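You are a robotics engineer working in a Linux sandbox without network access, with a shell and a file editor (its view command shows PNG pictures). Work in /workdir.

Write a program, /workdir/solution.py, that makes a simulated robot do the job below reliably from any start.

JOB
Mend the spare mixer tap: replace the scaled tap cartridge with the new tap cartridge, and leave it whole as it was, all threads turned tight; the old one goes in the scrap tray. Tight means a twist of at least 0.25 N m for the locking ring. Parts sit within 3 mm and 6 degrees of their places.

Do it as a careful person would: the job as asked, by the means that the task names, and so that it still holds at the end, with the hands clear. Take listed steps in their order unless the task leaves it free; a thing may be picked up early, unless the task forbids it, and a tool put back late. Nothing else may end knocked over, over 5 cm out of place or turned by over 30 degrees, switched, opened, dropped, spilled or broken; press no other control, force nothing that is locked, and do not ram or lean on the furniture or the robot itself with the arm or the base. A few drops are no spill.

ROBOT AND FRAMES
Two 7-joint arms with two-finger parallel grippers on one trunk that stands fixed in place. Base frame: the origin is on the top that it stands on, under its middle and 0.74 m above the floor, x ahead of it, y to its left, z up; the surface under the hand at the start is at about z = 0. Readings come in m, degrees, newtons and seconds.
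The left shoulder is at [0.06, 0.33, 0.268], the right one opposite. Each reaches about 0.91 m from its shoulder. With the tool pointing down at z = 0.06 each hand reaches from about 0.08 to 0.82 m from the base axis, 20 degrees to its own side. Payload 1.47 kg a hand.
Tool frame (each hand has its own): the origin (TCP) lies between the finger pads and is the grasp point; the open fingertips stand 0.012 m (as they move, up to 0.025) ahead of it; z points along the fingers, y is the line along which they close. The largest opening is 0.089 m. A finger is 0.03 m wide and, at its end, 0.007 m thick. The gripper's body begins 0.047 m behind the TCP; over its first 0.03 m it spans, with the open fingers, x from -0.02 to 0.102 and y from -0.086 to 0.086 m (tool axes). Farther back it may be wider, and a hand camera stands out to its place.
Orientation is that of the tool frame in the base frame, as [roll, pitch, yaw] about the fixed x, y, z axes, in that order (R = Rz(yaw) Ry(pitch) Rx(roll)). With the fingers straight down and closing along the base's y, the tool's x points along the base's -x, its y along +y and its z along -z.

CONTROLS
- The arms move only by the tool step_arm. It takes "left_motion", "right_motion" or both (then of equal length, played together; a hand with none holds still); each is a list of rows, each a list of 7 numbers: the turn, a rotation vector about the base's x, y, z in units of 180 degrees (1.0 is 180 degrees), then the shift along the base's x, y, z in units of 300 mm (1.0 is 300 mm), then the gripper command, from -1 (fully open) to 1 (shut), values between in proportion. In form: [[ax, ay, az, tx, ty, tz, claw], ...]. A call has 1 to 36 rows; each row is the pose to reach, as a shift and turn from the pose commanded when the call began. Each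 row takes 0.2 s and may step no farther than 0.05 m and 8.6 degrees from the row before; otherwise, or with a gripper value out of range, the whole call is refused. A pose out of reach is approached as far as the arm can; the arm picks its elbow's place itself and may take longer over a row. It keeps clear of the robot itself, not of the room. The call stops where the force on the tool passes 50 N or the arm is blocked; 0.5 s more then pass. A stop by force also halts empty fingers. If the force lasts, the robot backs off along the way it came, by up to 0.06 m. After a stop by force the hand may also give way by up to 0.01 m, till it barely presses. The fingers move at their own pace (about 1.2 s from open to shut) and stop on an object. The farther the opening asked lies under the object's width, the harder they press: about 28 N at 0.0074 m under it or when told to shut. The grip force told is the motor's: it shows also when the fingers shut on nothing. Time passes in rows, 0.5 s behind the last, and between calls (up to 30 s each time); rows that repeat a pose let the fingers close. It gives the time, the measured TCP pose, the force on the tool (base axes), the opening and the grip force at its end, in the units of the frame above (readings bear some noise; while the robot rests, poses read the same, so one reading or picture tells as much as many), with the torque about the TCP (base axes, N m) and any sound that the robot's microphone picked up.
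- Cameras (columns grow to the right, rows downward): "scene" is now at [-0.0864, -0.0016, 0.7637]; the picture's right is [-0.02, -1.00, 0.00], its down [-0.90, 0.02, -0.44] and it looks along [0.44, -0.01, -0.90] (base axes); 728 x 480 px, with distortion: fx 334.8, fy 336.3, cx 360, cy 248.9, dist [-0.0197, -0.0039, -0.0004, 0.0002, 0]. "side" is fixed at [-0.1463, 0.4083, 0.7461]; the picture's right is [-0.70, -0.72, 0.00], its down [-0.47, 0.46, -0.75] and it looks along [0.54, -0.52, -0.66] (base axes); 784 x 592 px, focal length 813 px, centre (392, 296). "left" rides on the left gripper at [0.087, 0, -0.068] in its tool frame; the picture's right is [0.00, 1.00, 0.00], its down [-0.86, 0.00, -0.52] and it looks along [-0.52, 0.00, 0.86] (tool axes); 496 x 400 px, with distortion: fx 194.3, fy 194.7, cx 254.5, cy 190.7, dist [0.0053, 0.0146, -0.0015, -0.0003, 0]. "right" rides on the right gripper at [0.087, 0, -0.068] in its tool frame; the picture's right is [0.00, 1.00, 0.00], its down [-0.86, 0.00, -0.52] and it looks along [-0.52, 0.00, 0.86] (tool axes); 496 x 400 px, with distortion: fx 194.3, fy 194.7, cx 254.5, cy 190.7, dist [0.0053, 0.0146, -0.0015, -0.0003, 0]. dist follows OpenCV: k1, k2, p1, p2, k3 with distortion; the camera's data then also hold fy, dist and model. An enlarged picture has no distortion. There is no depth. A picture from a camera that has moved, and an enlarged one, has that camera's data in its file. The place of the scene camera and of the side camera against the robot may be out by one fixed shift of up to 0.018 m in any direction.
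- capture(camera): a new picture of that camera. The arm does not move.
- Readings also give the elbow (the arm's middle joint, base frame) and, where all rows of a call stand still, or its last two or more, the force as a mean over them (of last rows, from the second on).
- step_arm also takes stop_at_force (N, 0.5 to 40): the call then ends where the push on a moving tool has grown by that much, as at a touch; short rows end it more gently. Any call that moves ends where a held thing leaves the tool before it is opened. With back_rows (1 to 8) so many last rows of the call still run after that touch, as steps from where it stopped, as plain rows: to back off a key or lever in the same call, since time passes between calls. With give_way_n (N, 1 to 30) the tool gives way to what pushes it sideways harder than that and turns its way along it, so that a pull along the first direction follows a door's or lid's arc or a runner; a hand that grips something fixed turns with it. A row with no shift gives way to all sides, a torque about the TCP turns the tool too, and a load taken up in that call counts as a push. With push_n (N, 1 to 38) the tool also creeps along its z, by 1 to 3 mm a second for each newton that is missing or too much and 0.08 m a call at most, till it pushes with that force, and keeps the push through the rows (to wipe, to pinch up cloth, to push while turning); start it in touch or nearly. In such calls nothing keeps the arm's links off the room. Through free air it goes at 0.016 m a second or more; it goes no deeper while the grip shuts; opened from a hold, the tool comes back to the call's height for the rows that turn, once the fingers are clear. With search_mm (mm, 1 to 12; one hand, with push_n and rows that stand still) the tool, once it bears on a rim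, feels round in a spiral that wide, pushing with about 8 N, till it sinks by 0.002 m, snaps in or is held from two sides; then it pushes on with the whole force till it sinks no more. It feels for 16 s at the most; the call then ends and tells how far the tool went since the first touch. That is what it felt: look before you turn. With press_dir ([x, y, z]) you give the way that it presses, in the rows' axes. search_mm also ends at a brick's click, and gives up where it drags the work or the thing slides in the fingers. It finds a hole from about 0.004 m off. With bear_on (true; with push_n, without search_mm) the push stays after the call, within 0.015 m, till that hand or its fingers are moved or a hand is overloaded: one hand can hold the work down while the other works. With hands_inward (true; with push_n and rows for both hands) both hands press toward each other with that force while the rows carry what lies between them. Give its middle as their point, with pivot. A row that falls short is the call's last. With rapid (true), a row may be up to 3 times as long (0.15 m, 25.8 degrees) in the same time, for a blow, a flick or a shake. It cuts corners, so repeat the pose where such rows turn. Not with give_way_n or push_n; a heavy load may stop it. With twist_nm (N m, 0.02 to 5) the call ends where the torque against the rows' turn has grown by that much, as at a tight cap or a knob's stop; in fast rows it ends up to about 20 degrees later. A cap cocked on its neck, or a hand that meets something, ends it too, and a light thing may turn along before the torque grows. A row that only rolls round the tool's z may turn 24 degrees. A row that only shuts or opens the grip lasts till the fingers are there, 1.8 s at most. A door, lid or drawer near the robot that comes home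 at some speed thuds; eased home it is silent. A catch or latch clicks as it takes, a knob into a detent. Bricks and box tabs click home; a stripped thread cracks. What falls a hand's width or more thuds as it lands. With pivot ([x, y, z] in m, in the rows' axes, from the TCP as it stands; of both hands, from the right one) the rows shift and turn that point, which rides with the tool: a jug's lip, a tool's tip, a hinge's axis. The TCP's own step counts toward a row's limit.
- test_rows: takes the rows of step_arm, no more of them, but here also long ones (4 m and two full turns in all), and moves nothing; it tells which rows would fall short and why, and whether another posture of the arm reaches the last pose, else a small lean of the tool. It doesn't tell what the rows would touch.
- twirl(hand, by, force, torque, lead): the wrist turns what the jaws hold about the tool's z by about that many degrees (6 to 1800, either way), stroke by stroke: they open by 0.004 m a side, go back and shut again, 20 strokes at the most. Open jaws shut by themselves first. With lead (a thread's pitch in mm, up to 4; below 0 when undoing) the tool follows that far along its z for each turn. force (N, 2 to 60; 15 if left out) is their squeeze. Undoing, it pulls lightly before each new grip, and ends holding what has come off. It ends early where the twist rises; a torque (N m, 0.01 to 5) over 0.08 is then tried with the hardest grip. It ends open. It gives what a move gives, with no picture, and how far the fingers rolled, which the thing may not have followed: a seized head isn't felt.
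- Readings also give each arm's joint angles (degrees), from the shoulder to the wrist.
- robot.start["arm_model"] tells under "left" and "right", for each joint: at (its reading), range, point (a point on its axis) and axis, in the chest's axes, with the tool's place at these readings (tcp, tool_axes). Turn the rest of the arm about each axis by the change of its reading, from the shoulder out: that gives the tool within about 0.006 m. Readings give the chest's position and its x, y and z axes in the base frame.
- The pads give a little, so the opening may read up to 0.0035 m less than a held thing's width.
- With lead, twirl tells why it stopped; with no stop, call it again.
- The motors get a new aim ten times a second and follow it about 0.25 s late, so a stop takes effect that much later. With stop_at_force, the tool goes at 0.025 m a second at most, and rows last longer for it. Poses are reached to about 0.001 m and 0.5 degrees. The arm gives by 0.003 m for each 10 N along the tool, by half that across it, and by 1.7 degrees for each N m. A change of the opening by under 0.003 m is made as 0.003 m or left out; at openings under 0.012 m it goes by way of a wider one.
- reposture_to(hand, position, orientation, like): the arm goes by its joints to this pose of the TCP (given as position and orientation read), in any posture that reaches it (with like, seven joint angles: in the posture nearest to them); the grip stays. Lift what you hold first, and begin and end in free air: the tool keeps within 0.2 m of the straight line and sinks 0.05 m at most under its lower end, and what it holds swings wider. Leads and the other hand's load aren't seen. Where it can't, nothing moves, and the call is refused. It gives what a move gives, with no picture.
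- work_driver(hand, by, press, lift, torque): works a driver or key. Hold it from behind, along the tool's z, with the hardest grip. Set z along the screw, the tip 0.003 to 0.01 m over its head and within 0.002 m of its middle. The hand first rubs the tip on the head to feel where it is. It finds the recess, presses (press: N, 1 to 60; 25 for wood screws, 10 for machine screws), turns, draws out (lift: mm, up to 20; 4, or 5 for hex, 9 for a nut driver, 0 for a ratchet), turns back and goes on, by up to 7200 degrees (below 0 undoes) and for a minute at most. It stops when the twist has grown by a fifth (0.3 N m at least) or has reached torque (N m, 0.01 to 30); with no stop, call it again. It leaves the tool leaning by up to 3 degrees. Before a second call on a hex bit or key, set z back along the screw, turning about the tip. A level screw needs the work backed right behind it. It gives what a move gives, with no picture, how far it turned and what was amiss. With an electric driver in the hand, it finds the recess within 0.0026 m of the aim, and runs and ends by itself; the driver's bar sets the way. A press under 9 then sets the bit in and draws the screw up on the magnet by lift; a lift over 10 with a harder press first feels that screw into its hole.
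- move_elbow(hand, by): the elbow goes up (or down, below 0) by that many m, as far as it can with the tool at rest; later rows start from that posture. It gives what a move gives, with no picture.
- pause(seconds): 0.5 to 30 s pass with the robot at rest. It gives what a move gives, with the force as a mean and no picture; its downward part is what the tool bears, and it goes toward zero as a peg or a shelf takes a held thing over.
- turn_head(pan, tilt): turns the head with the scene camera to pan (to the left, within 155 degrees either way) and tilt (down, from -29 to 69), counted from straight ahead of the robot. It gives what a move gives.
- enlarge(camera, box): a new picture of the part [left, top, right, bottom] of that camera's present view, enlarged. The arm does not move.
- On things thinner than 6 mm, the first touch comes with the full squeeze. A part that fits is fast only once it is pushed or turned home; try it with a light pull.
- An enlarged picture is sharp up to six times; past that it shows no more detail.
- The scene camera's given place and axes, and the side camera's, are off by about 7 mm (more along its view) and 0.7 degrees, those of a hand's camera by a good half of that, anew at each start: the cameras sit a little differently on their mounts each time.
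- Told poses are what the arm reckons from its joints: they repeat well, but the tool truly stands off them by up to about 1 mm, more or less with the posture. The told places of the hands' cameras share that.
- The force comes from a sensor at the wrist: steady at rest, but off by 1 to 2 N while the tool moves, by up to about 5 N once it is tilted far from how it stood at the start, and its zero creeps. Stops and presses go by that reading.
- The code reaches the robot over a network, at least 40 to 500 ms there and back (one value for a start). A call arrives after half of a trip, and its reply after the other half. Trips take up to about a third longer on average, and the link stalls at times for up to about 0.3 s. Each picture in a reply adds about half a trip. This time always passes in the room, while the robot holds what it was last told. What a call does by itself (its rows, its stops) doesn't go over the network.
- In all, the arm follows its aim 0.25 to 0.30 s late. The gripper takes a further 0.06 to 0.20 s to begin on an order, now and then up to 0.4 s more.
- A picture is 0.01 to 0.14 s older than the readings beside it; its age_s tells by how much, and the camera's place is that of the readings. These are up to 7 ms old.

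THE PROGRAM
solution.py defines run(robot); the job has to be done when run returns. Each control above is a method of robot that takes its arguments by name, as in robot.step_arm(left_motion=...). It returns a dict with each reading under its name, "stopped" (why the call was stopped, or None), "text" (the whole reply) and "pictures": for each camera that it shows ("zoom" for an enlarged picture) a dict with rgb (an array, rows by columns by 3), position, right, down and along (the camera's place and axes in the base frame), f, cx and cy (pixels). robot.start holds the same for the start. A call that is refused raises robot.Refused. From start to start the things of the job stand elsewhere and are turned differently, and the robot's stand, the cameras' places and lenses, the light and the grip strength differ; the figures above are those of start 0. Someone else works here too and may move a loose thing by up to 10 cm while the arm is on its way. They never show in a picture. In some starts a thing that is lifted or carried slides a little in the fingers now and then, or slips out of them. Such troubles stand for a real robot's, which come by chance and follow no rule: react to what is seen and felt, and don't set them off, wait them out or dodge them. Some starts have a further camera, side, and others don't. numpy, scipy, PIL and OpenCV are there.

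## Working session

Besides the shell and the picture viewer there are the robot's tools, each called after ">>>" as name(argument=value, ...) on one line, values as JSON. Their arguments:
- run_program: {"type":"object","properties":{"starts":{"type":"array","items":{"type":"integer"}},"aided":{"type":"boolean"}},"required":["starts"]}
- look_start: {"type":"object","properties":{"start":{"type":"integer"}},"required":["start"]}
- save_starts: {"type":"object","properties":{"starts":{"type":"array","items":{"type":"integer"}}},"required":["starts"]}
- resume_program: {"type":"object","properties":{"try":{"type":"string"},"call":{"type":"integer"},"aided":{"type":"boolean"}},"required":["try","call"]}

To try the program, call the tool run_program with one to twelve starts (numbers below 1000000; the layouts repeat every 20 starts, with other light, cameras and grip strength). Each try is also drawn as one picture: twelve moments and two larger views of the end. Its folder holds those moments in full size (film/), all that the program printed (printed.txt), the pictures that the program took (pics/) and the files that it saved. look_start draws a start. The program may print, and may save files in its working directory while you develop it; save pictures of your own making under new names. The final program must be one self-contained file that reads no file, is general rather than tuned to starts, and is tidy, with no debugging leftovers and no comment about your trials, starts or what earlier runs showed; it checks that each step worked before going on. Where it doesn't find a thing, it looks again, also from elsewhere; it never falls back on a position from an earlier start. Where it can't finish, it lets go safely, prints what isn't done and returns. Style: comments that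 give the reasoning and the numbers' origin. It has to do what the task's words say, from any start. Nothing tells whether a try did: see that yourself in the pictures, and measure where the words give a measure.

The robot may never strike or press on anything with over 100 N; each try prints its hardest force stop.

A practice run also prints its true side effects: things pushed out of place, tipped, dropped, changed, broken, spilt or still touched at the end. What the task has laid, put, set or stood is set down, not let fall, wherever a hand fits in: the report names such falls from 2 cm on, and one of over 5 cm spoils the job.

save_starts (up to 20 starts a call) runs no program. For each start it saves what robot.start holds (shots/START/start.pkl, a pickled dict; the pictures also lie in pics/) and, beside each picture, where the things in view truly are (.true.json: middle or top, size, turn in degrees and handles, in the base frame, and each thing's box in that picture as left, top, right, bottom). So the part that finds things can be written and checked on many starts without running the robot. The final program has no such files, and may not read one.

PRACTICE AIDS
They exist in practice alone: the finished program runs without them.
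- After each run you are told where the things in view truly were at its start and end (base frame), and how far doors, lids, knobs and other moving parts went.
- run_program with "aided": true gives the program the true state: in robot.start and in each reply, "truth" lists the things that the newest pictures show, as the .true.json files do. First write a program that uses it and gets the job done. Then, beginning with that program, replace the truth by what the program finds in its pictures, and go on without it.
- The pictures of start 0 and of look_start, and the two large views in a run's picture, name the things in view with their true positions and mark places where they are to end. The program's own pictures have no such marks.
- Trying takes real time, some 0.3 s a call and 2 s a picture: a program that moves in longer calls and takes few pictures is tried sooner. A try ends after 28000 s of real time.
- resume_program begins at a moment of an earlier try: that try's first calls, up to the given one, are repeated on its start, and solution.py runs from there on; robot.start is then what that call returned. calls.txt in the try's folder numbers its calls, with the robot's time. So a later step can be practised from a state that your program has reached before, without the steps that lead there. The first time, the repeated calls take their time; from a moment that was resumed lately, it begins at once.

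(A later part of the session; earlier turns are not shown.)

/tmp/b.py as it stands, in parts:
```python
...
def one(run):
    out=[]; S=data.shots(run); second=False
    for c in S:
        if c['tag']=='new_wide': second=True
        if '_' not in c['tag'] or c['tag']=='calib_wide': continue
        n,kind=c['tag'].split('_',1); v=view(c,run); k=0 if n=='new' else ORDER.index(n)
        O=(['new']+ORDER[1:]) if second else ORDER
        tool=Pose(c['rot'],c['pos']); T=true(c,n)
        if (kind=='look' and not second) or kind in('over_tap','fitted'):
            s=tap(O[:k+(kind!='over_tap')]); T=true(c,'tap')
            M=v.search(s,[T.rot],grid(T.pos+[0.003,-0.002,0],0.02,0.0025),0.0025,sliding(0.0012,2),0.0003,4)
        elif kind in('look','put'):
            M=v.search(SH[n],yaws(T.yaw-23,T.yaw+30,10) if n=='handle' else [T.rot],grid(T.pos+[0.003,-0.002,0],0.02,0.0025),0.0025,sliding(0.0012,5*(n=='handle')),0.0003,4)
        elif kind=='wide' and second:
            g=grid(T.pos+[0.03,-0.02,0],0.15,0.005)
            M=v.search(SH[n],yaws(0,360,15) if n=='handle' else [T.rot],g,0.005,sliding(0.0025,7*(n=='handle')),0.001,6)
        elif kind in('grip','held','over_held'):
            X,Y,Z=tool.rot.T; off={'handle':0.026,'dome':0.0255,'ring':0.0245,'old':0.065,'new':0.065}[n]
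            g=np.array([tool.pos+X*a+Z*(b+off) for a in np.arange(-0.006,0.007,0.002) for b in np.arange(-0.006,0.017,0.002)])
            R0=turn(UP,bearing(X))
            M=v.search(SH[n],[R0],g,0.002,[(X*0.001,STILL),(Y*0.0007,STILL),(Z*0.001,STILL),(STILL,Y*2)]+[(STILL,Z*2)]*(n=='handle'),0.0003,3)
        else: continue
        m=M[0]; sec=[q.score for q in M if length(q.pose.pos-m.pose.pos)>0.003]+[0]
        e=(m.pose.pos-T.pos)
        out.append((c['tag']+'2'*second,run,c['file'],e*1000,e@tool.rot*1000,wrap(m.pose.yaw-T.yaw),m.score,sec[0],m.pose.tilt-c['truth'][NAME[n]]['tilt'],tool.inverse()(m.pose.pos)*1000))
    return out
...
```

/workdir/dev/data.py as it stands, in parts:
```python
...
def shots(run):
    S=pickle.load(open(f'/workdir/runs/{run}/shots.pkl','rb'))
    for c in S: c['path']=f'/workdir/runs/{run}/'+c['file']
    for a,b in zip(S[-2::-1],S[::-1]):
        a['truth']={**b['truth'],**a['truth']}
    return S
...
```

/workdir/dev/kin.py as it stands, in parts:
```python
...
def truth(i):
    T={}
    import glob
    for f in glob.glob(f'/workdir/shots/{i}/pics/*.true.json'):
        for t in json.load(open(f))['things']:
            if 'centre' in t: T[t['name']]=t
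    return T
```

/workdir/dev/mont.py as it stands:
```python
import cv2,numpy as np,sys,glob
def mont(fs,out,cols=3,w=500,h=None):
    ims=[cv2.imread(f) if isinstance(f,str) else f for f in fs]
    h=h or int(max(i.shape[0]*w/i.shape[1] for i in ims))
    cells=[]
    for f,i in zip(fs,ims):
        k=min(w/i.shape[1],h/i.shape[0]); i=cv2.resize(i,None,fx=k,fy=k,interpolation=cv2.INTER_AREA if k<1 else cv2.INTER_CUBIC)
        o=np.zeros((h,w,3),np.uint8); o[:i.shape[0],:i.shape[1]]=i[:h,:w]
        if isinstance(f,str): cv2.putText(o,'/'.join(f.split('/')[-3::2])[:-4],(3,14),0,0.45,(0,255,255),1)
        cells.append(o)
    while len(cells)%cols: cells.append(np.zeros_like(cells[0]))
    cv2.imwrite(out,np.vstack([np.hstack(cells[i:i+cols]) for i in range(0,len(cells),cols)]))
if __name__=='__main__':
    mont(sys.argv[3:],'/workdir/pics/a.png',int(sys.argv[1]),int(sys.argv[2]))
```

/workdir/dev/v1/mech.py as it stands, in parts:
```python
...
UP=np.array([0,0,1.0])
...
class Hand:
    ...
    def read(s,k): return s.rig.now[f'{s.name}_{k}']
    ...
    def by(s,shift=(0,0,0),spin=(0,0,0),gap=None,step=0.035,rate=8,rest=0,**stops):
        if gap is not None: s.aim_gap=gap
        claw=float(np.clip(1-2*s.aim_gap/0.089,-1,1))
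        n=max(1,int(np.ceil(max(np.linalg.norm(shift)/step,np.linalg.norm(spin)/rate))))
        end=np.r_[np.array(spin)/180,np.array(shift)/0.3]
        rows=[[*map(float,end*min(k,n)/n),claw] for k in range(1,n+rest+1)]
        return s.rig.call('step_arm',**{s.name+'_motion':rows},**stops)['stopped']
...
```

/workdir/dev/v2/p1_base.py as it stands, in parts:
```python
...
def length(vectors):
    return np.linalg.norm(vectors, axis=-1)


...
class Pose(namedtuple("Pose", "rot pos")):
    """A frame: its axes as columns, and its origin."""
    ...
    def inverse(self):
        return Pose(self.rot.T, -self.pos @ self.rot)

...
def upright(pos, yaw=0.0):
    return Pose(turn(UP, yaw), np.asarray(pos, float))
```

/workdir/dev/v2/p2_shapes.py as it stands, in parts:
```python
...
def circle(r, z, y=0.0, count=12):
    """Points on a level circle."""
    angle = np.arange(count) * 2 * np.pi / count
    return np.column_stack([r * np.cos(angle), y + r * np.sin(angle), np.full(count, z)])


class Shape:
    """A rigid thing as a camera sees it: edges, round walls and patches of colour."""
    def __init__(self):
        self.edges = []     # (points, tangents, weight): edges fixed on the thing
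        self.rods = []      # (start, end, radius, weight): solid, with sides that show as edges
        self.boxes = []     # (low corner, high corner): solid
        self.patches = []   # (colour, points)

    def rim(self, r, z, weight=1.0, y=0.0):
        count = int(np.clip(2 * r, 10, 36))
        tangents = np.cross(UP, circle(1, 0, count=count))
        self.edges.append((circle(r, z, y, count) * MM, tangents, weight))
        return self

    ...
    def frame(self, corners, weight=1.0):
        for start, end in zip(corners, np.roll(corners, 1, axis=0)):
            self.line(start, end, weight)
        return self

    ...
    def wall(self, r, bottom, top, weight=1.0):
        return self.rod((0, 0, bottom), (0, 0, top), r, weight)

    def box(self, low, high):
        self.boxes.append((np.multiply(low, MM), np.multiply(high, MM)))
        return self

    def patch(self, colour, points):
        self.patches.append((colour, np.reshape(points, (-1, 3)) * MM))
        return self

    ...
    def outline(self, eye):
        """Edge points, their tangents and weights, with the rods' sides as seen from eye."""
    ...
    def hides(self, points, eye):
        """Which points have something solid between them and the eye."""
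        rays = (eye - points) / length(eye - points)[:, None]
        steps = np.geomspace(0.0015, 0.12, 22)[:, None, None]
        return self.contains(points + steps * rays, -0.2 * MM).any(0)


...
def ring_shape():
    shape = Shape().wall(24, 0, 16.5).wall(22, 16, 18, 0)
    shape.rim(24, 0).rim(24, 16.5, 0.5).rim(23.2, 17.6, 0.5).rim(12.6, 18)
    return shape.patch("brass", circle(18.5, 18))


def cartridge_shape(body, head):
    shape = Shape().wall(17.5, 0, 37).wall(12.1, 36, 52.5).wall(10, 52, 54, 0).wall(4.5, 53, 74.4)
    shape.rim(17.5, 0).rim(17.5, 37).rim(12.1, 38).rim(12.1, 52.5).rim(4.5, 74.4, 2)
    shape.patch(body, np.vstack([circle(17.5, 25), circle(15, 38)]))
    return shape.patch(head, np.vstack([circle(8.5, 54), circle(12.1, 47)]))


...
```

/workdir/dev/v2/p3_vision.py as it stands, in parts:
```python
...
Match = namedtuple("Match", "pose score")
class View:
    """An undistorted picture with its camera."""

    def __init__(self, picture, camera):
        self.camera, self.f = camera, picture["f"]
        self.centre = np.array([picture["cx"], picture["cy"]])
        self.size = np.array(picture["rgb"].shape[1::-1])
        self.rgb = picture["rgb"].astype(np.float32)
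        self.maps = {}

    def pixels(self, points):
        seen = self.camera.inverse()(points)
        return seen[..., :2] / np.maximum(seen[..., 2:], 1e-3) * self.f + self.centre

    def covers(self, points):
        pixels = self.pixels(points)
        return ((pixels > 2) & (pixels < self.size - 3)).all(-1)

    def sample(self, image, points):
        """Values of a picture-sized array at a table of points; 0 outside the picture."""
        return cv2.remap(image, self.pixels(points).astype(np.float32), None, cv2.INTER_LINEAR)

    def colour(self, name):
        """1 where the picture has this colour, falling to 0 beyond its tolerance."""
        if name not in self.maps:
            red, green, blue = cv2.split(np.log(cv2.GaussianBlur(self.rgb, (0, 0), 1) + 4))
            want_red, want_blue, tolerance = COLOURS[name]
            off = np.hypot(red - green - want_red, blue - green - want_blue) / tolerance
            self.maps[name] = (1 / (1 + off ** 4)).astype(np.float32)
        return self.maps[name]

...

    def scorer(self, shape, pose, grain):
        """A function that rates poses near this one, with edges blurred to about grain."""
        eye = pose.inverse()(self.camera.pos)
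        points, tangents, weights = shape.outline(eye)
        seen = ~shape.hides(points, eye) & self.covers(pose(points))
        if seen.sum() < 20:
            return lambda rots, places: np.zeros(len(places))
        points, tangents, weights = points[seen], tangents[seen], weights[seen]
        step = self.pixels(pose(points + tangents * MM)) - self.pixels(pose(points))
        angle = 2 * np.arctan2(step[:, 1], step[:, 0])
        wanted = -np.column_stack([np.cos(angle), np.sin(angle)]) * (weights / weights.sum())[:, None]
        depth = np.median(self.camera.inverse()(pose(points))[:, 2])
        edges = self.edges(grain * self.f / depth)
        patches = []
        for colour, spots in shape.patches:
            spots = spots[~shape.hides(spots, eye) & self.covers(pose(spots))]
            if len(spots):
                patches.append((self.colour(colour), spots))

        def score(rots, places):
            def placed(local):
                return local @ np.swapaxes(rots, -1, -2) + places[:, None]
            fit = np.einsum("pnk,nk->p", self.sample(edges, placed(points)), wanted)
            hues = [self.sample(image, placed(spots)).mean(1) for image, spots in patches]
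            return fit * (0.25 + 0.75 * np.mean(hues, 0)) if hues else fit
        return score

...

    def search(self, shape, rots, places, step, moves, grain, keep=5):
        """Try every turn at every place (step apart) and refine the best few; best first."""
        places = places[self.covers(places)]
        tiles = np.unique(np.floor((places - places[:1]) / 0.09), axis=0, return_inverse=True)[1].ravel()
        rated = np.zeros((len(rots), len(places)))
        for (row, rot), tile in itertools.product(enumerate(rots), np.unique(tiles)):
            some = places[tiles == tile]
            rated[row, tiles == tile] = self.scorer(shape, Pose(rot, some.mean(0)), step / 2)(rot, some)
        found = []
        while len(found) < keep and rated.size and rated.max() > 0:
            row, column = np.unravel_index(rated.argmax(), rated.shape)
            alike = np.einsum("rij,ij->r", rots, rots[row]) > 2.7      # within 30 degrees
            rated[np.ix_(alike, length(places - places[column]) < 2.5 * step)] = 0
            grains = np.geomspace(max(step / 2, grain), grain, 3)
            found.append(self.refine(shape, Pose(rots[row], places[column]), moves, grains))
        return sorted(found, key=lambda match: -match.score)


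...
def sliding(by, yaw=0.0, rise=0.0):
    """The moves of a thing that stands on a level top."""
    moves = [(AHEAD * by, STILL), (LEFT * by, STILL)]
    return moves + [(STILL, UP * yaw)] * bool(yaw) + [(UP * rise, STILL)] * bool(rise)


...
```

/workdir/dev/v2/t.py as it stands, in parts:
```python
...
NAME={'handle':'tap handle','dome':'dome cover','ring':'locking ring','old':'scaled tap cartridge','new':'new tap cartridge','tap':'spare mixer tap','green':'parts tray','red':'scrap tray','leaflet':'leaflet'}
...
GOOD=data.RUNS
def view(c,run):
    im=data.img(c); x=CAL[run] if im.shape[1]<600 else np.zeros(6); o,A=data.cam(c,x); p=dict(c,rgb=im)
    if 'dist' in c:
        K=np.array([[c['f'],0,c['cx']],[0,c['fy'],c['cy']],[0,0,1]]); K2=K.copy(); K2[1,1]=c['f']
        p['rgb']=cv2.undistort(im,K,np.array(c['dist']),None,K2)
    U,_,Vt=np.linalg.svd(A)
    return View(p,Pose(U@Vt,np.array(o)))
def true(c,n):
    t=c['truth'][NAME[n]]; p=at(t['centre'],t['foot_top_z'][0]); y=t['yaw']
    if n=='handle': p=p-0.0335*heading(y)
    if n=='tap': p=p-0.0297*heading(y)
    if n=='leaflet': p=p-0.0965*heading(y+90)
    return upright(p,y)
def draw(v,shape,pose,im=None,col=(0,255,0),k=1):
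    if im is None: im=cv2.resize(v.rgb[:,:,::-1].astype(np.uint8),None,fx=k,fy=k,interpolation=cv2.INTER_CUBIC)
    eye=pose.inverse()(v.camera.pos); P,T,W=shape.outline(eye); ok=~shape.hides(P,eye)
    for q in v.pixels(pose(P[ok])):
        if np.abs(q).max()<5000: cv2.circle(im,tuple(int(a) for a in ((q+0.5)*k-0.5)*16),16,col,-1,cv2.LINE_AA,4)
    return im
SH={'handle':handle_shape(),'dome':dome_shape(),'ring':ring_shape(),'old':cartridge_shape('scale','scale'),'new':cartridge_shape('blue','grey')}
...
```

View /workdir/pics/a.png

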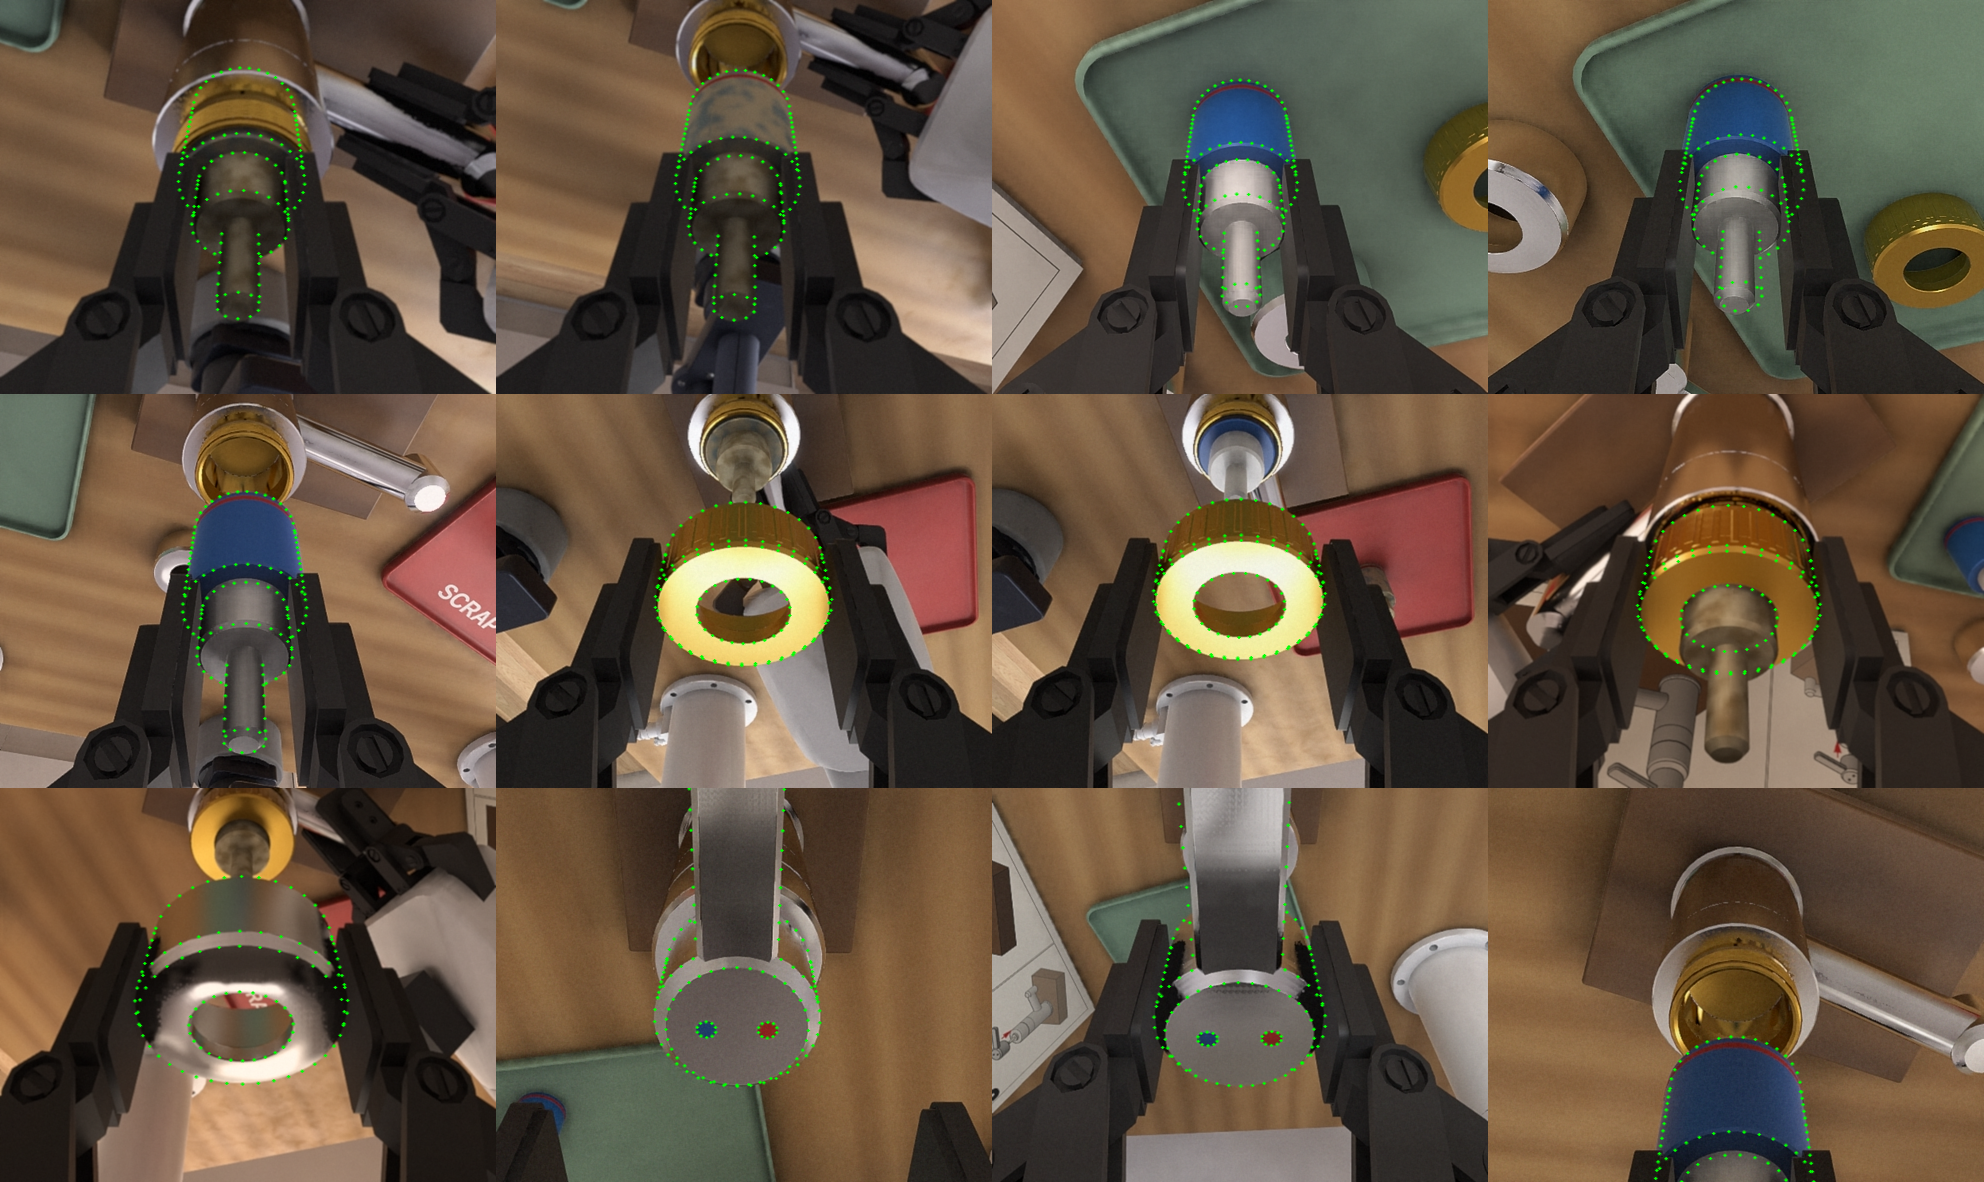

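```bash
cd /workdir && python3 - <<'E'
s=open('dev/v2/p3_vision.py').read()
s=s.replace('''    def __init__(self, picture, camera):
        self.camera, self.f = camera, picture["f"]
''','''    def __init__(self, picture, camera, screens=()):
        self.camera, self.f = camera, picture["f"]
        self.screens = screens      # (shape, pose) of what is known to stand in the way
''')
s=s.replace('''    def sample(self''','''    def shows(self, shape, pose, points):
        """Which of these points of a shape are in the picture and not hidden."""
        points = pose(points)
        shown = self.covers(points)
        for solid, place in [(shape, pose), *self.screens]:
            local = place.inverse()
            shown &= ~solid.hides(local(points), local(self.camera.pos))
        return shown

    def sample(self''')
s=s.replace('''            self.maps[name] = (1 / (1 + off ** 4)).astype(np.float32)
''','''            glare = self.rgb.max(-1) > 250      # a burnt-out pixel may be of any colour
            self.maps[name] = np.maximum(1 / (1 + off ** 4), 0.6 * glare).astype(np.float32)
''')
a=s.index('    def scorer'); b=s.index('    def search')
s=s[:a]+'''    def scorer(self, shape, pose, grain, coloured=True):
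        """A function that rates poses near this one, with edges blurred to about grain."""
        points, tangents, weights = shape.outline(pose.inverse()(self.camera.pos))
        shown = self.shows(shape, pose, points)
        if shown.sum() < 25:
            return lambda rots, places: np.zeros(len(places))
        points, tangents, weights = points[shown], tangents[shown], weights[shown]
        step = self.pixels(pose(points + tangents * MM)) - self.pixels(pose(points))
        angle = 2 * np.arctan2(step[:, 1], step[:, 0])
        wanted = -np.column_stack([np.cos(angle), np.sin(angle)]) * (weights / weights.sum())[:, None]
        depth = np.median(self.camera.inverse()(pose(points))[:, 2])
        edges = self.edges(grain * self.f / depth)
        patches = [(self.colour(name), spots[self.shows(shape, pose, spots)])
                   for name, spots in shape.patches if coloured]

        def score(rots, places):
            def placed(local):
                return local @ np.swapaxes(rots, -1, -2) + places[:, None]
            fit = np.einsum("pnk,nk->p", self.sample(edges, placed(points)), wanted)
            hues = [self.sample(image, placed(spots)).mean(1) for image, spots in patches if len(spots)]
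            return fit * (0.25 + 0.75 * np.mean(hues, 0)) if hues else fit
        return score

    def refine(self, shape, pose, moves, grains):
        """Best pose nearby. Each move is a (shift, turn) that the pose is unsure by.

        Clouds of trial poses shrink round their best members, on ever sharper edges.
        """
        random = np.random.default_rng(0)
        moves = np.array([np.r_[shift, spin] for shift, spin in moves], float)
        for grain in grains:
            score = self.scorer(shape, pose, grain, coloured=False)
            middle, spread = np.zeros(len(moves)), np.eye(len(moves)) * (grain / grains[0]) ** 2
            for _ in range(2 + len(moves)):
                trials = random.multivariate_normal(middle, spread, 40 * len(moves))
                trials[0] = middle
                rots = Rotation.from_rotvec((trials @ moves)[:, 3:], degrees=True).as_matrix() @ pose.rot
                places = pose.pos + (trials @ moves)[:, :3]
                best = np.argsort(-score(rots, places))[:len(trials) // 8]
                off = trials[best] - middle
                middle, spread = trials[best].mean(0), 0.8 * off.T @ off / len(best) + 0.1 * spread
            pose = Pose(rots[best[0]], places[best[0]])
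        return Match(pose, float(self.scorer(shape, pose, grains[-1])(pose.rot, pose.pos[None])[0]))

'''+s[b:]
open('dev/v2/p3_vision.py','w').write(s)
s=open('dev/v2/p2_shapes.py').read()
s=s.replace('''return shape.patch("brass", circle(18.5, 18))''','''return shape.patch("brass", np.vstack([circle(18.5, 18), circle(24, 8)]))''')
s+='''
def fingers_shape(gap):
    """The two fingers in the tool frame. Their tips swing forward as they close."""
    half, tip = gap / 2 / MM, np.interp(gap, [0.024, 0.043, 0.055, 0.089], [24.6, 23.4, 21.7, 12])
    shape = Shape()
    for side in (1, -1):
        for width, outer, back, front in ((15, 9, -20, tip), (15, 14, -20, tip - 18), (18, 30, -42, tip - 38)):
            low, high = sorted([side * half, side * (half + outer)])
            shape.box((-width, low, back), (width, high, front))
    return shape

'''
open('dev/v2/p2_shapes.py','w').write(s)
s=open('dev/v2/t.py').read()
s=s.replace("return View(p,Pose(U@Vt,np.array(o)))","return View(p,Pose(U@Vt,np.array(o)),[(fingers_shape(c['gap']),Pose(c['rot'],c['pos']))] if im.shape[1]<600 else [])")
s=s.replace("ok=~shape.hides(P,eye)","ok=v.shows(shape,pose,P)")
open('dev/v2/t.py','w').write(s)
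E
cat > /tmp/e.py <<'E'
exec(open('/workdir/dev/v2/t.py').read())
V=[]
for run in GOOD:
    for c in data.shots(run):
        if c['tag'] in('new_look','old_put','new_grip','new_over_held','old_held'):
            n=c['tag'][:3]; v=view(c,run); m=v.refine(SH[n],true(c,n),sliding(0.001,0,0.0005*('_h' in c['tag'])),[0.001,0.0006,0.0003]); V.append((v,m.pose,c['tag']))
def resp(r,z,VV):
    P=circle(r,z,count=36); T=np.cross(UP,circle(1,0,count=36)); tot=0;n=0
    for v,pose,_,ok in VV:
        W=pose(P*MM); st=v.pixels(pose(P*MM+T*MM))-v.pixels(W); a=2*np.arctan2(st[:,1],st[:,0]); e=v.sample(v.edges(1.4),W[None])[0]
        tot+=(-(e[:,0]*np.cos(a)+e[:,1]*np.sin(a)))[ok].sum(); n+=ok.sum()
    return tot/max(n,1)
for tags in(('new_look','old_put'),('new_grip','new_over_held','old_held')):
  print(tags)
  for r0,z0,rs,zs in((17.5,1,[17.5],np.arange(-1,9,0.5)),(17.5,37,np.arange(16,18.6,0.5),np.arange(35,40,0.5)),(12.1,38,[12],np.arange(36,41,0.5)),(12.1,52.5,np.arange(10.5,13.1,0.5),np.arange(51,56,0.5)),(4.5,54,[4.5],np.arange(52,57,0.5)),(4.5,74.4,np.arange(2.5,5.6,0.5),np.arange(73,78,0.5))):
    VV=[(v,p,t,v.shows(SH['new'],p,circle(r0,z0,count=36)*MM)) for v,p,t in V if t in tags]
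    R=np.array([[resp(r,z,VV) for r in rs] for z in zs]); pk=np.argwhere((R==ndimage.maximum_filter(R,3))&(R>0.15))
    print('  ',[(float(rs[j]),float(zs[i]),round(float(R[i,j]),2)) for i,j in pk.tolist()])
E
python3 /tmp/e.py
```

```text
('new_look', 'old_put')
   [(17.5, 0.5, 0.76), (17.5, 6.5, 1.09)]
   [(17.5, 37.0, 0.91)]
   [(12.0, 37.5, 0.97)]
   [(12.0, 52.5, 0.83), (11.0, 54.5, 0.58)]
   [(4.5, 54.0, 0.41), (4.5, 56.0, 0.32)]
   [(4.5, 74.5, 0.8), (3.0, 76.0, 0.59)]
('new_grip', 'new_over_held', 'old_held')
   [(17.5, 0.5, 0.71), (17.5, 3.0, 0.67), (17.5, 6.0, 1.0)]
   [(16.5, 37.0, 0.91), (17.0, 38.0, 0.87), (18.0, 39.5, 0.8)]
   [(12.0, 37.5, 0.89)]
   [(12.0, 52.5, 0.43), (11.0, 54.0, 0.65)]
   [(4.5, 53.5, 0.48)]
   [(4.5, 74.5, 0.52), (3.0, 76.0, 0.62)]
```

```bash
cd /workdir && python3 - <<'E'
s=open('dev/v2/p2_shapes.py').read()
s=s.replace('''    shape.rim(17.5, 0).rim(17.5, 37).rim(12.1, 38).rim(12.1, 52.5).rim(4.5, 74.4, 2)
''','''    shape.rim(17.5, 0.5).rim(17.5, 6.2).rim(17.5, 37).rim(12, 37.5).rim(12, 52.5).rim(11, 54.2)
    shape.rim(4.5, 74.5, 2).rim(3, 76)
''').replace(".wall(12.1, 36, 52.5)",".wall(12, 36, 52.5)").replace("circle(12.1, 47)","circle(12, 47)")
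open('dev/v2/p2_shapes.py','w').write(s)
s=open('/tmp/b.py').read()
s=s.replace("tool=Pose(c['rot'],c['pos']); T=true(c,n)","tool=Pose(c['rot'],c['pos']); T=true(c,n)\n        if c['tag'] in('old_grip','ring_grip','handle_over_tap') and (not second or n=='handle'): continue")
open('/tmp/b.py','w').write(s)
E
export OMP_NUM_THREADS=1 OPENBLAS_NUM_THREADS=1; time python3 /tmp/b.py | cut -c1-150
```

```text
handle_look        n=14 xy med 0.3 max 0.8 z 0.0..0.0 yaw   1 tilt 0.0..0.0 score 0.60 0.70 false 0.13 ratio 0.19 start14 start8
handle_grip        n=14 xy med 0.6 max 1.5 z -0.4..0.9 yaw   1 tilt 0.0..1.2 score 0.77 0.88 false 0.00 ratio 0.00 start14 start17
handle_held        n=14 xy med 0.5 max 1.1 z -0.3..2.7 yaw   1 tilt 0.2..1.0 score 0.75 0.91 false 0.15 ratio 0.17 start12 start13
handle_put         n=14 xy med 0.7 max 1.4 z 0.0..0.0 yaw   1 tilt 0.0..0.0 score 0.80 0.95 false 0.15 ratio 0.15 start0 start4
dome_look          n=14 xy med 0.2 max 0.7 z 0.0..0.0 yaw   3 tilt 0.0..0.0 score 0.49 0.66 false 0.14 ratio 0.28 start14 start8
dome_grip          n=14 xy med 0.9 max 1.5 z -0.2..0.9 yaw 110 tilt 0.2..1.0 score 0.62 0.73 false 0.00 ratio 0.00 start14 start11
dome_held          n=14 xy med 0.7 max 1.1 z -0.8..1.0 yaw 110 tilt 0.1..1.0 score 0.59 0.81 false 0.00 ratio 0.00 start0 start12
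dome_put           n=14 xy med 0.9 max 2.0 z 0.0..0.0 yaw   0 tilt 0.0..0.0 score 0.67 0.84 false 0.21 ratio 0.29 start14 start4
ring_look          n=14 xy med 0.3 max 0.9 z 0.0..0.0 yaw   2 tilt 0.0..0.0 score 0.47 0.58 false 0.12 ratio 0.22 start14 start0
ring_held          n=14 xy med 0.7 max 1.3 z -0.1..1.4 yaw 174 tilt 0.0..0.5 score 0.46 0.71 false 0.00 ratio 0.00 start5 start4
ring_put           n=14 xy med 0.6 max 1.0 z 0.0..0.0 yaw   0 tilt 0.0..0.0 score 0.58 0.66 false 0.11 ratio 0.19 start13 start4
old_look           n=14 xy med 0.3 max 0.5 z 0.0..0.0 yaw   9 tilt -1.0..0.0 score 0.41 0.54 false 0.16 ratio 0.28 start0 start8
old_held           n=14 xy med 0.6 max 1.4 z -0.7..0.9 yaw 110 tilt -0.4..0.6 score 0.47 0.58 false 0.37 ratio 0.75 start0 start6
old_put            n=14 xy med 0.6 max 1.4 z 0.0..0.0 yaw   0 tilt 0.0..0.0 score 0.53 0.65 false 0.14 ratio 0.22 start0 start4
new_wide2          n=14 xy med 0.7 max 1.4 z 0.0..0.0 yaw   0 tilt 0.0..0.0 score 0.59 0.68 false 0.24 ratio 0.39 start0 start11
new_look2          n=14 xy med 0.6 max 0.9 z 0.0..0.0 yaw   0 tilt 0.0..0.0 score 0.68 0.78 false 0.12 ratio 0.18 start0 start13
new_grip2          n=14 xy med 0.5 max 1.2 z -1.5..1.7 yaw  43 tilt 0.0..0.6 score 0.60 0.64 false 0.43 ratio 0.65 start14 start3
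new_over_tap2      n=14 xy med 0.3 max 0.7 z 0.0..0.0 yaw   1 tilt -1.0..0.0 score 0.38 0.46 false 0.15 ratio 0.37 start7 start7
new_over_held2     n=14 xy med 0.6 max 1.4 z -0.6..1.3 yaw  42 tilt -0.9..0.7 score 0.53 0.66 false 0.37 ratio 0.60 start14 start0
new_fitted2        n=14 xy med 0.4 max 1.4 z 0.0..0.0 yaw   1 tilt 0.0..0.0 score 0.50 0.61 false 0.15 ratio 0.30 start0 start0
ring_wide2         n=14 xy med 0.9 max 1.6 z 0.0..0.0 yaw   0 tilt 0.0..0.0 score 0.65 0.71 false 0.13 ratio 0.19 start14 start12
ring_look2         n=14 xy med 0.5 max 1.0 z 0.0..0.0 yaw   0 tilt 0.0..0.0 score 0.56 0.67 false 0.12 ratio 0.20 start12 start4
ring_grip2         n=14 xy med 0.6 max 1.3 z -0.3..1.2 yaw 169 tilt -2.5..1.1 score 0.58 0.72 false 0.00 ratio 0.00 start12 start17
ring_over_tap2     n=13 xy med 0.4 max 1.1 z 0.0..0.0 yaw   1 tilt -3.0..0.0 score 0.47 0.52 false 0.18 ratio 0.36 start13 start0
ring_over_held2    n=13 xy med 0.5 max 0.8 z -0.3..1.6 yaw 169 tilt -2.8..0.9 score 0.41 0.67 false 0.00 ratio 0.00 start5 start5
ring_fitted2       n=13 xy med 0.3 max 0.7 z 0.0..0.0 yaw   4 tilt 0.0..0.0 score 0.49 0.57 false 0.20 ratio 0.33 start7 start10
dome_wide2         n=13 xy med 1.2 max 1.5 z 0.0..0.0 yaw   0 tilt 0.0..0.0 score 0.70 0.83 false 0.30 ratio 0.36 start12 start5
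dome_look2         n=13 xy med 1.0 max 1.6 z 0.0..0.0 yaw   0 tilt 0.0..0.0 score 0.66 0.81 false 0.23 ratio 0.29 start14 start4
dome_grip2         n=12 xy med 0.9 max 1.4 z -0.4..0.8 yaw 111 tilt 0.0..0.3 score 0.73 0.85 false 0.00 ratio 0.00 start14 start10
dome_over_tap2     n=12 xy med 0.5 max 0.8 z 0.0..0.0 yaw   1 tilt -1.0..0.0 score 0.40 0.46 false 0.21 ratio 0.45 start14 start10
dome_over_held2    n=12 xy med 0.6 max 0.8 z -0.3..0.9 yaw 111 tilt -0.8..0.7 score 0.58 0.82 false 0.52 ratio 0.64 start0 start11
dome_fitted2       n=12 xy med 0.5 max 0.9 z 0.0..0.0 yaw   1 tilt 0.0..0.0 score 0.53 0.58 false 0.22 ratio 0.41 start14 start10
handle_wide2       n=13 xy med 0.4 max 1.1 z 0.0..0.0 yaw   1 tilt 0.0..0.0 score 0.53 0.89 false 0.37 ratio 0.41 start17 start13
handle_look2       n=13 xy med 0.5 max 1.1 z 0.0..0.0 yaw   1 tilt 0.0..0.0 score 0.68 0.95 false 0.13 ratio 0.19 start17 start12
handle_grip2       n=12 xy med 0.8 max 1.7 z -0.2..0.7 yaw   1 tilt 0.0..1.1 score 0.81 0.88 false 0.15 ratio 0.19 start7 start12
handle_over_held2  n=11 xy med 0.5 max 1.2 z 0.0..6.5 yaw   1 tilt -0.4..1.1 score 0.74 0.89 false 0.00 ratio 0.00 start12 start3
handle_fitted2     n=11 xy med 0.8 max 1.7 z 0.0..0.0 yaw  10 tilt 0.0..0.0 score 0.51 0.64 false 0.12 ratio 0.20 start0 start0
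real	1m3.310s
user	1m47.041s
sys	0m2.102s
```

```bash
cd /workdir && grep -h "^   # " runs/020_start*/log.txt runs/018_start*/log.txt | sed -E 's/^   # [0-9]+ //; s/-?[0-9]+(\.[0-9]+)?/N/g' | sort | uniq -c | sort -rn | cut -c1-260 | head -30; grep -B8 -A6 "LOST" runs/020_start6/log.txt | cut -c1-220; grep -B3 -A3 "left the tool" runs/020_start8/log.txt | cut -c1-220
```

```text
     42 step_arm ['stopped in row N (left hand): the force on the tool changed by as much as was asked; the commanded pose now li']
     31 step_arm ['stopped in row N (left hand): the force on the tool changed by as much as was asked; the commanded pose now l']
     28 step_arm ['heard: pop']
     23 step_arm ['heard: snap']
     13 step_arm ['stopped in row N (left hand): the torque grew by the amount asked; the commanded pose is now the measured one']
     12 test_rows ['every row is in reach']
      5 step_arm ["right hand out of reach, approached as far as the arm can: row N (row N: the arm would meet the robot's body; "]
      4 step_arm ['left hand out of reach, approached as far as the arm can: row N (row N: the arm is stretched; short by N m']
      3 step_arm ['stopped in row N (left hand): the held thing left the tool; the commanded pose is now the measured one']
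      2 test_rows ["right hand would fall short: row N, N, N, N (row N: the arm would meet the robot's body; short by N m and "]
      2 test_rows ["right hand would fall short: row N, N, N (row N: the arm would meet the robot's body; short by N m and N"]
      1 test_rows ["right hand would fall short: row N, N, N, N (row N: the arm would meet the robot's body; short by N m and N"]
     truth new tap cartridge [0.407, 0.12, 0.15] 47.0 0 [0.112, 0.188]
     truth dome cover [0.244, 0.119, 0.014] 160.0 0 [0.0, 0.028]
     truth tap handle [0.484, 0.457, 0.016] 101.0 0 [0.0, 0.031]
     truth scrap tray [0.33, -0.172, 0.006] -111.0 0 [0.0, 0.012]
     truth parts tray [0.338, 0.316, 0.006] -92.0 0 [0.0, 0.012]
     truth leaflet [0.597, 0.145, 0.133] -89.0 0 [0.0, 0.265]
     truth scaled tap cartridge [0.33, -0.172, 0.042] -139.0 0 [0.004, 0.08]
     truth locking ring [0.316, 0.328, 0.013] -34.0 0 [0.004, 0.022]
FAILED LOST ring up
254 fail t=447.1 l p=[0.3249, 0.3287, 0.1066] o=[179.9, 0.0, -90.2] F=[0.1, 0.3, 0.3] T=[-0.02, 0.01, 0.0] gap=0.0 gf=22.3 q=[39, -39, -43, 165, -34, 51, -65]
254 fail t=447.1 r p=[0.3299, -0.4498, 0.36] o=[180.0, 0.1, -69.7] F=[-0.4, -0.6, 0.2] T=[0.08, -0.07, 0.02] gap=0.0444 gf=0.0 q=[-34, -35, 7, 126, 4, 89, 41]
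     truth spare mixer tap [0.406, 0.09, 0.074] -91.0 0 [0.0, 0.148]
     truth new tap cartridge [0.407, 0.12, 0.15] 47.0 0 [0.112, 0.188]
     truth dome cover [0.244, 0.119, 0.014] 160.0 0 [0.0, 0.028]
     truth tap handle [0.484, 0.457, 0.016] 101.0 0 [0.0, 0.031]
371 around handle t=677.4 l p=[0.3097, 0.4281, 0.0258] o=[-179.8, 0.0, 99.9] F=[0.5, 0.0, -0.3] T=[0.0, 0.07, 0.01] gap=0.0695 gf=0.0 q=[-38, -11, 19, 169, 10, 21, 72]
372 grip handle t=679.8 l p=[0.3101, 0.4282, 0.026] o=[-179.9, -0.1, 100.2] F=[0.2, -0.1, 0.6] T=[0.01, 0.08, 0.0] gap=0.0437 gf=28.2
   inhand handle grip n=372 t=679.8 at [-0.2 -0.3 26. ] tilt 0 yaw -0 gap 0.0437
   # 374 step_arm ['stopped in row 5 (left hand): the held thing left the tool; the commanded pose is now the measured one']
   inhand handle up n=374 t=682.0 at [-16.1   0.8 110.2] tilt 0 yaw -2 gap 0.0
     truth spare mixer tap [0.263, 0.055, 0.074] -76.0 0 [0.0, 0.148]
     truth new tap cartridge [0.257, 0.084, 0.15] 65.0 0 [0.112, 0.188]
```

```bash
cd /workdir && cat > /tmp/a.py <<'E'
exec(open('/workdir/dev/v2/t.py').read())
import kin
np.set_printoptions(linewidth=250,suppress=True)
for i in range(20):
    c={'truth':kin.truth(i)}; o=[]
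    for n in('tap','new','green','red','leaflet'):
        if NAME[n] in c['truth']:
            T=true(c,n); o.append(f'{n} {T.pos[0]:.2f},{T.pos[1]:.2f} {T.yaw:.0f} r{length(T.pos[:2]-[0.06,0.33]):.2f}')
    print(i,' | '.join(o))
run='020_start4'; c=data.shots(run)[0]; v=view(c,run)
s=Shape().rod((0,0,0),(0,0,100),60).rim(60,0).rim(60,100); im=draw(v,s,upright([0,0,0]),k=2)
s=Shape().rod((0,0,0),(0,0,340),70).rim(75,0).rim(70,340); im=draw(v,s,upright([0.06,0.33,0]),im,k=2);im=draw(v,s,upright([0.06,-0.33,0]),im,k=2)
cv2.imwrite('/workdir/pics/a.png',im[400:])
E
python3 /tmp/a.py
```

```text
0 tap 0.25,0.09 -90 r0.31 | new 0.34,0.22 -92 r0.30 | green 0.29,0.28 -92 r0.23 | red 0.28,-0.18 -87 r0.56 | leaflet 0.45,0.01 -81 r0.50
1 tap 0.30,0.13 -110 r0.31 | new 0.40,0.29 -99 r0.34 | leaflet 0.50,0.12 -90 r0.49
2 tap 0.27,0.08 -109 r0.33 | new 0.42,0.22 -89 r0.38 | green 0.37,0.27 -89 r0.31 | red 0.33,-0.21 -100 r0.60 | leaflet 0.51,0.04 -86 r0.54
3 tap 0.32,0.18 -83 r0.30 | new 0.32,0.37 -85 r0.26 | leaflet 0.42,0.12 -92 r0.41
4 tap 0.31,0.02 -84 r0.40 | new 0.32,0.21 -80 r0.29 | green 0.26,0.25 -80 r0.21 | red 0.26,-0.23 -88 r0.59 | leaflet 0.42,0.04 -85 r0.46
5 tap 0.26,0.07 -96 r0.33 | new 0.38,0.24 -77 r0.33 | green 0.31,0.28 -77 r0.26 | red 0.31,-0.18 -94 r0.57 | leaflet 0.47,0.14 -87 r0.45
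6 tap 0.41,0.12 -92 r0.41 | new 0.39,0.26 -92 r0.34 | green 0.34,0.32 -92 r0.28 | red 0.33,-0.17 -111 r0.57 | leaflet 0.50,0.14 -89 r0.48
7 tap 0.30,-0.03 -96 r0.43 | new 0.38,0.12 -91 r0.39 | green 0.33,0.17 -91 r0.31 | red 0.34,-0.32 -109 r0.71 | leaflet 0.50,-0.01 -86 r0.55
8 tap 0.26,0.08 -77 r0.32 | new 0.39,0.23 -88 r0.34 | green 0.33,0.28 -88 r0.27 | red 0.36,-0.22 -95 r0.63 | leaflet 0.52,0.13 -94 r0.50
9 tap 0.30,0.07 -76 r0.35 | new 0.38,0.27 -80 r0.33 | green 0.32,0.31 -80 r0.26 | red 0.29,-0.20 -85 r0.58 | leaflet 0.47,0.00 -93 r0.52
10 tap 0.35,-0.04 -90 r0.47 | new 0.33,0.12 -97 r0.34 | green 0.28,0.18 -97 r0.26 | red 0.30,-0.28 -96 r0.65 | leaflet 0.44,-0.13 -89 r0.60
11 tap 0.18,0.08 -107 r0.27 | new 0.33,0.23 -93 r0.29 | green 0.28,0.28 -93 r0.23 | red 0.28,-0.21 -99 r0.58 | leaflet 0.45,-0.05 -82 r0.54
12 tap 0.18,0.09 -97 r0.27 | new 0.36,0.22 -89 r0.32 | green 0.30,0.27 -89 r0.25 | red 0.28,-0.20 -88 r0.58 | leaflet 0.45,0.03 -82 r0.49
13 tap 0.24,0.03 -104 r0.35 | new 0.43,0.20 -96 r0.39 | green 0.38,0.26 -96 r0.33 | red 0.37,-0.26 -88 r0.67 | leaflet 0.51,-0.09 -96 r0.62
14 tap 0.31,0.01 -41 r0.41 | new 0.38,0.18 -97 r0.35 | green 0.33,0.24 -97 r0.28 | red 0.29,-0.24 -91 r0.62 | leaflet 0.47,-0.03 -92 r0.55
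15 tap 0.19,0.09 -89 r0.27 | new 0.41,0.25 -84 r0.36 | green 0.35,0.29 -84 r0.30 | red 0.33,-0.18 -93 r0.58 | leaflet 0.51,-0.02 -84 r0.57
16 tap 0.33,0.09 -85 r0.36 | new 0.42,0.26 -81 r0.37 | green 0.36,0.30 -81 r0.30 | red 0.35,-0.22 -101 r0.62 | leaflet 0.49,0.06 -90 r0.51
17 tap 0.28,-0.03 -100 r0.42 | new 0.35,0.16 -98 r0.34 | green 0.30,0.22 -98 r0.27 | red 0.30,-0.32 -63 r0.69 | leaflet 0.47,-0.14 -92 r0.62
18 tap 0.26,0.09 -85 r0.31 | new 0.41,0.25 -89 r0.36 | green 0.35,0.30 -89 r0.29 | red 0.34,-0.16 -94 r0.56 | leaflet 0.50,-0.00 -97 r0.55
19 tap 0.27,0.07 -87 r0.33 | new 0.41,0.24 -80 r0.37 | green 0.35,0.28 -80 r0.30 | red 0.35,-0.20 -84 r0.60 | leaflet 0.51,0.02 -84 r0.54
```

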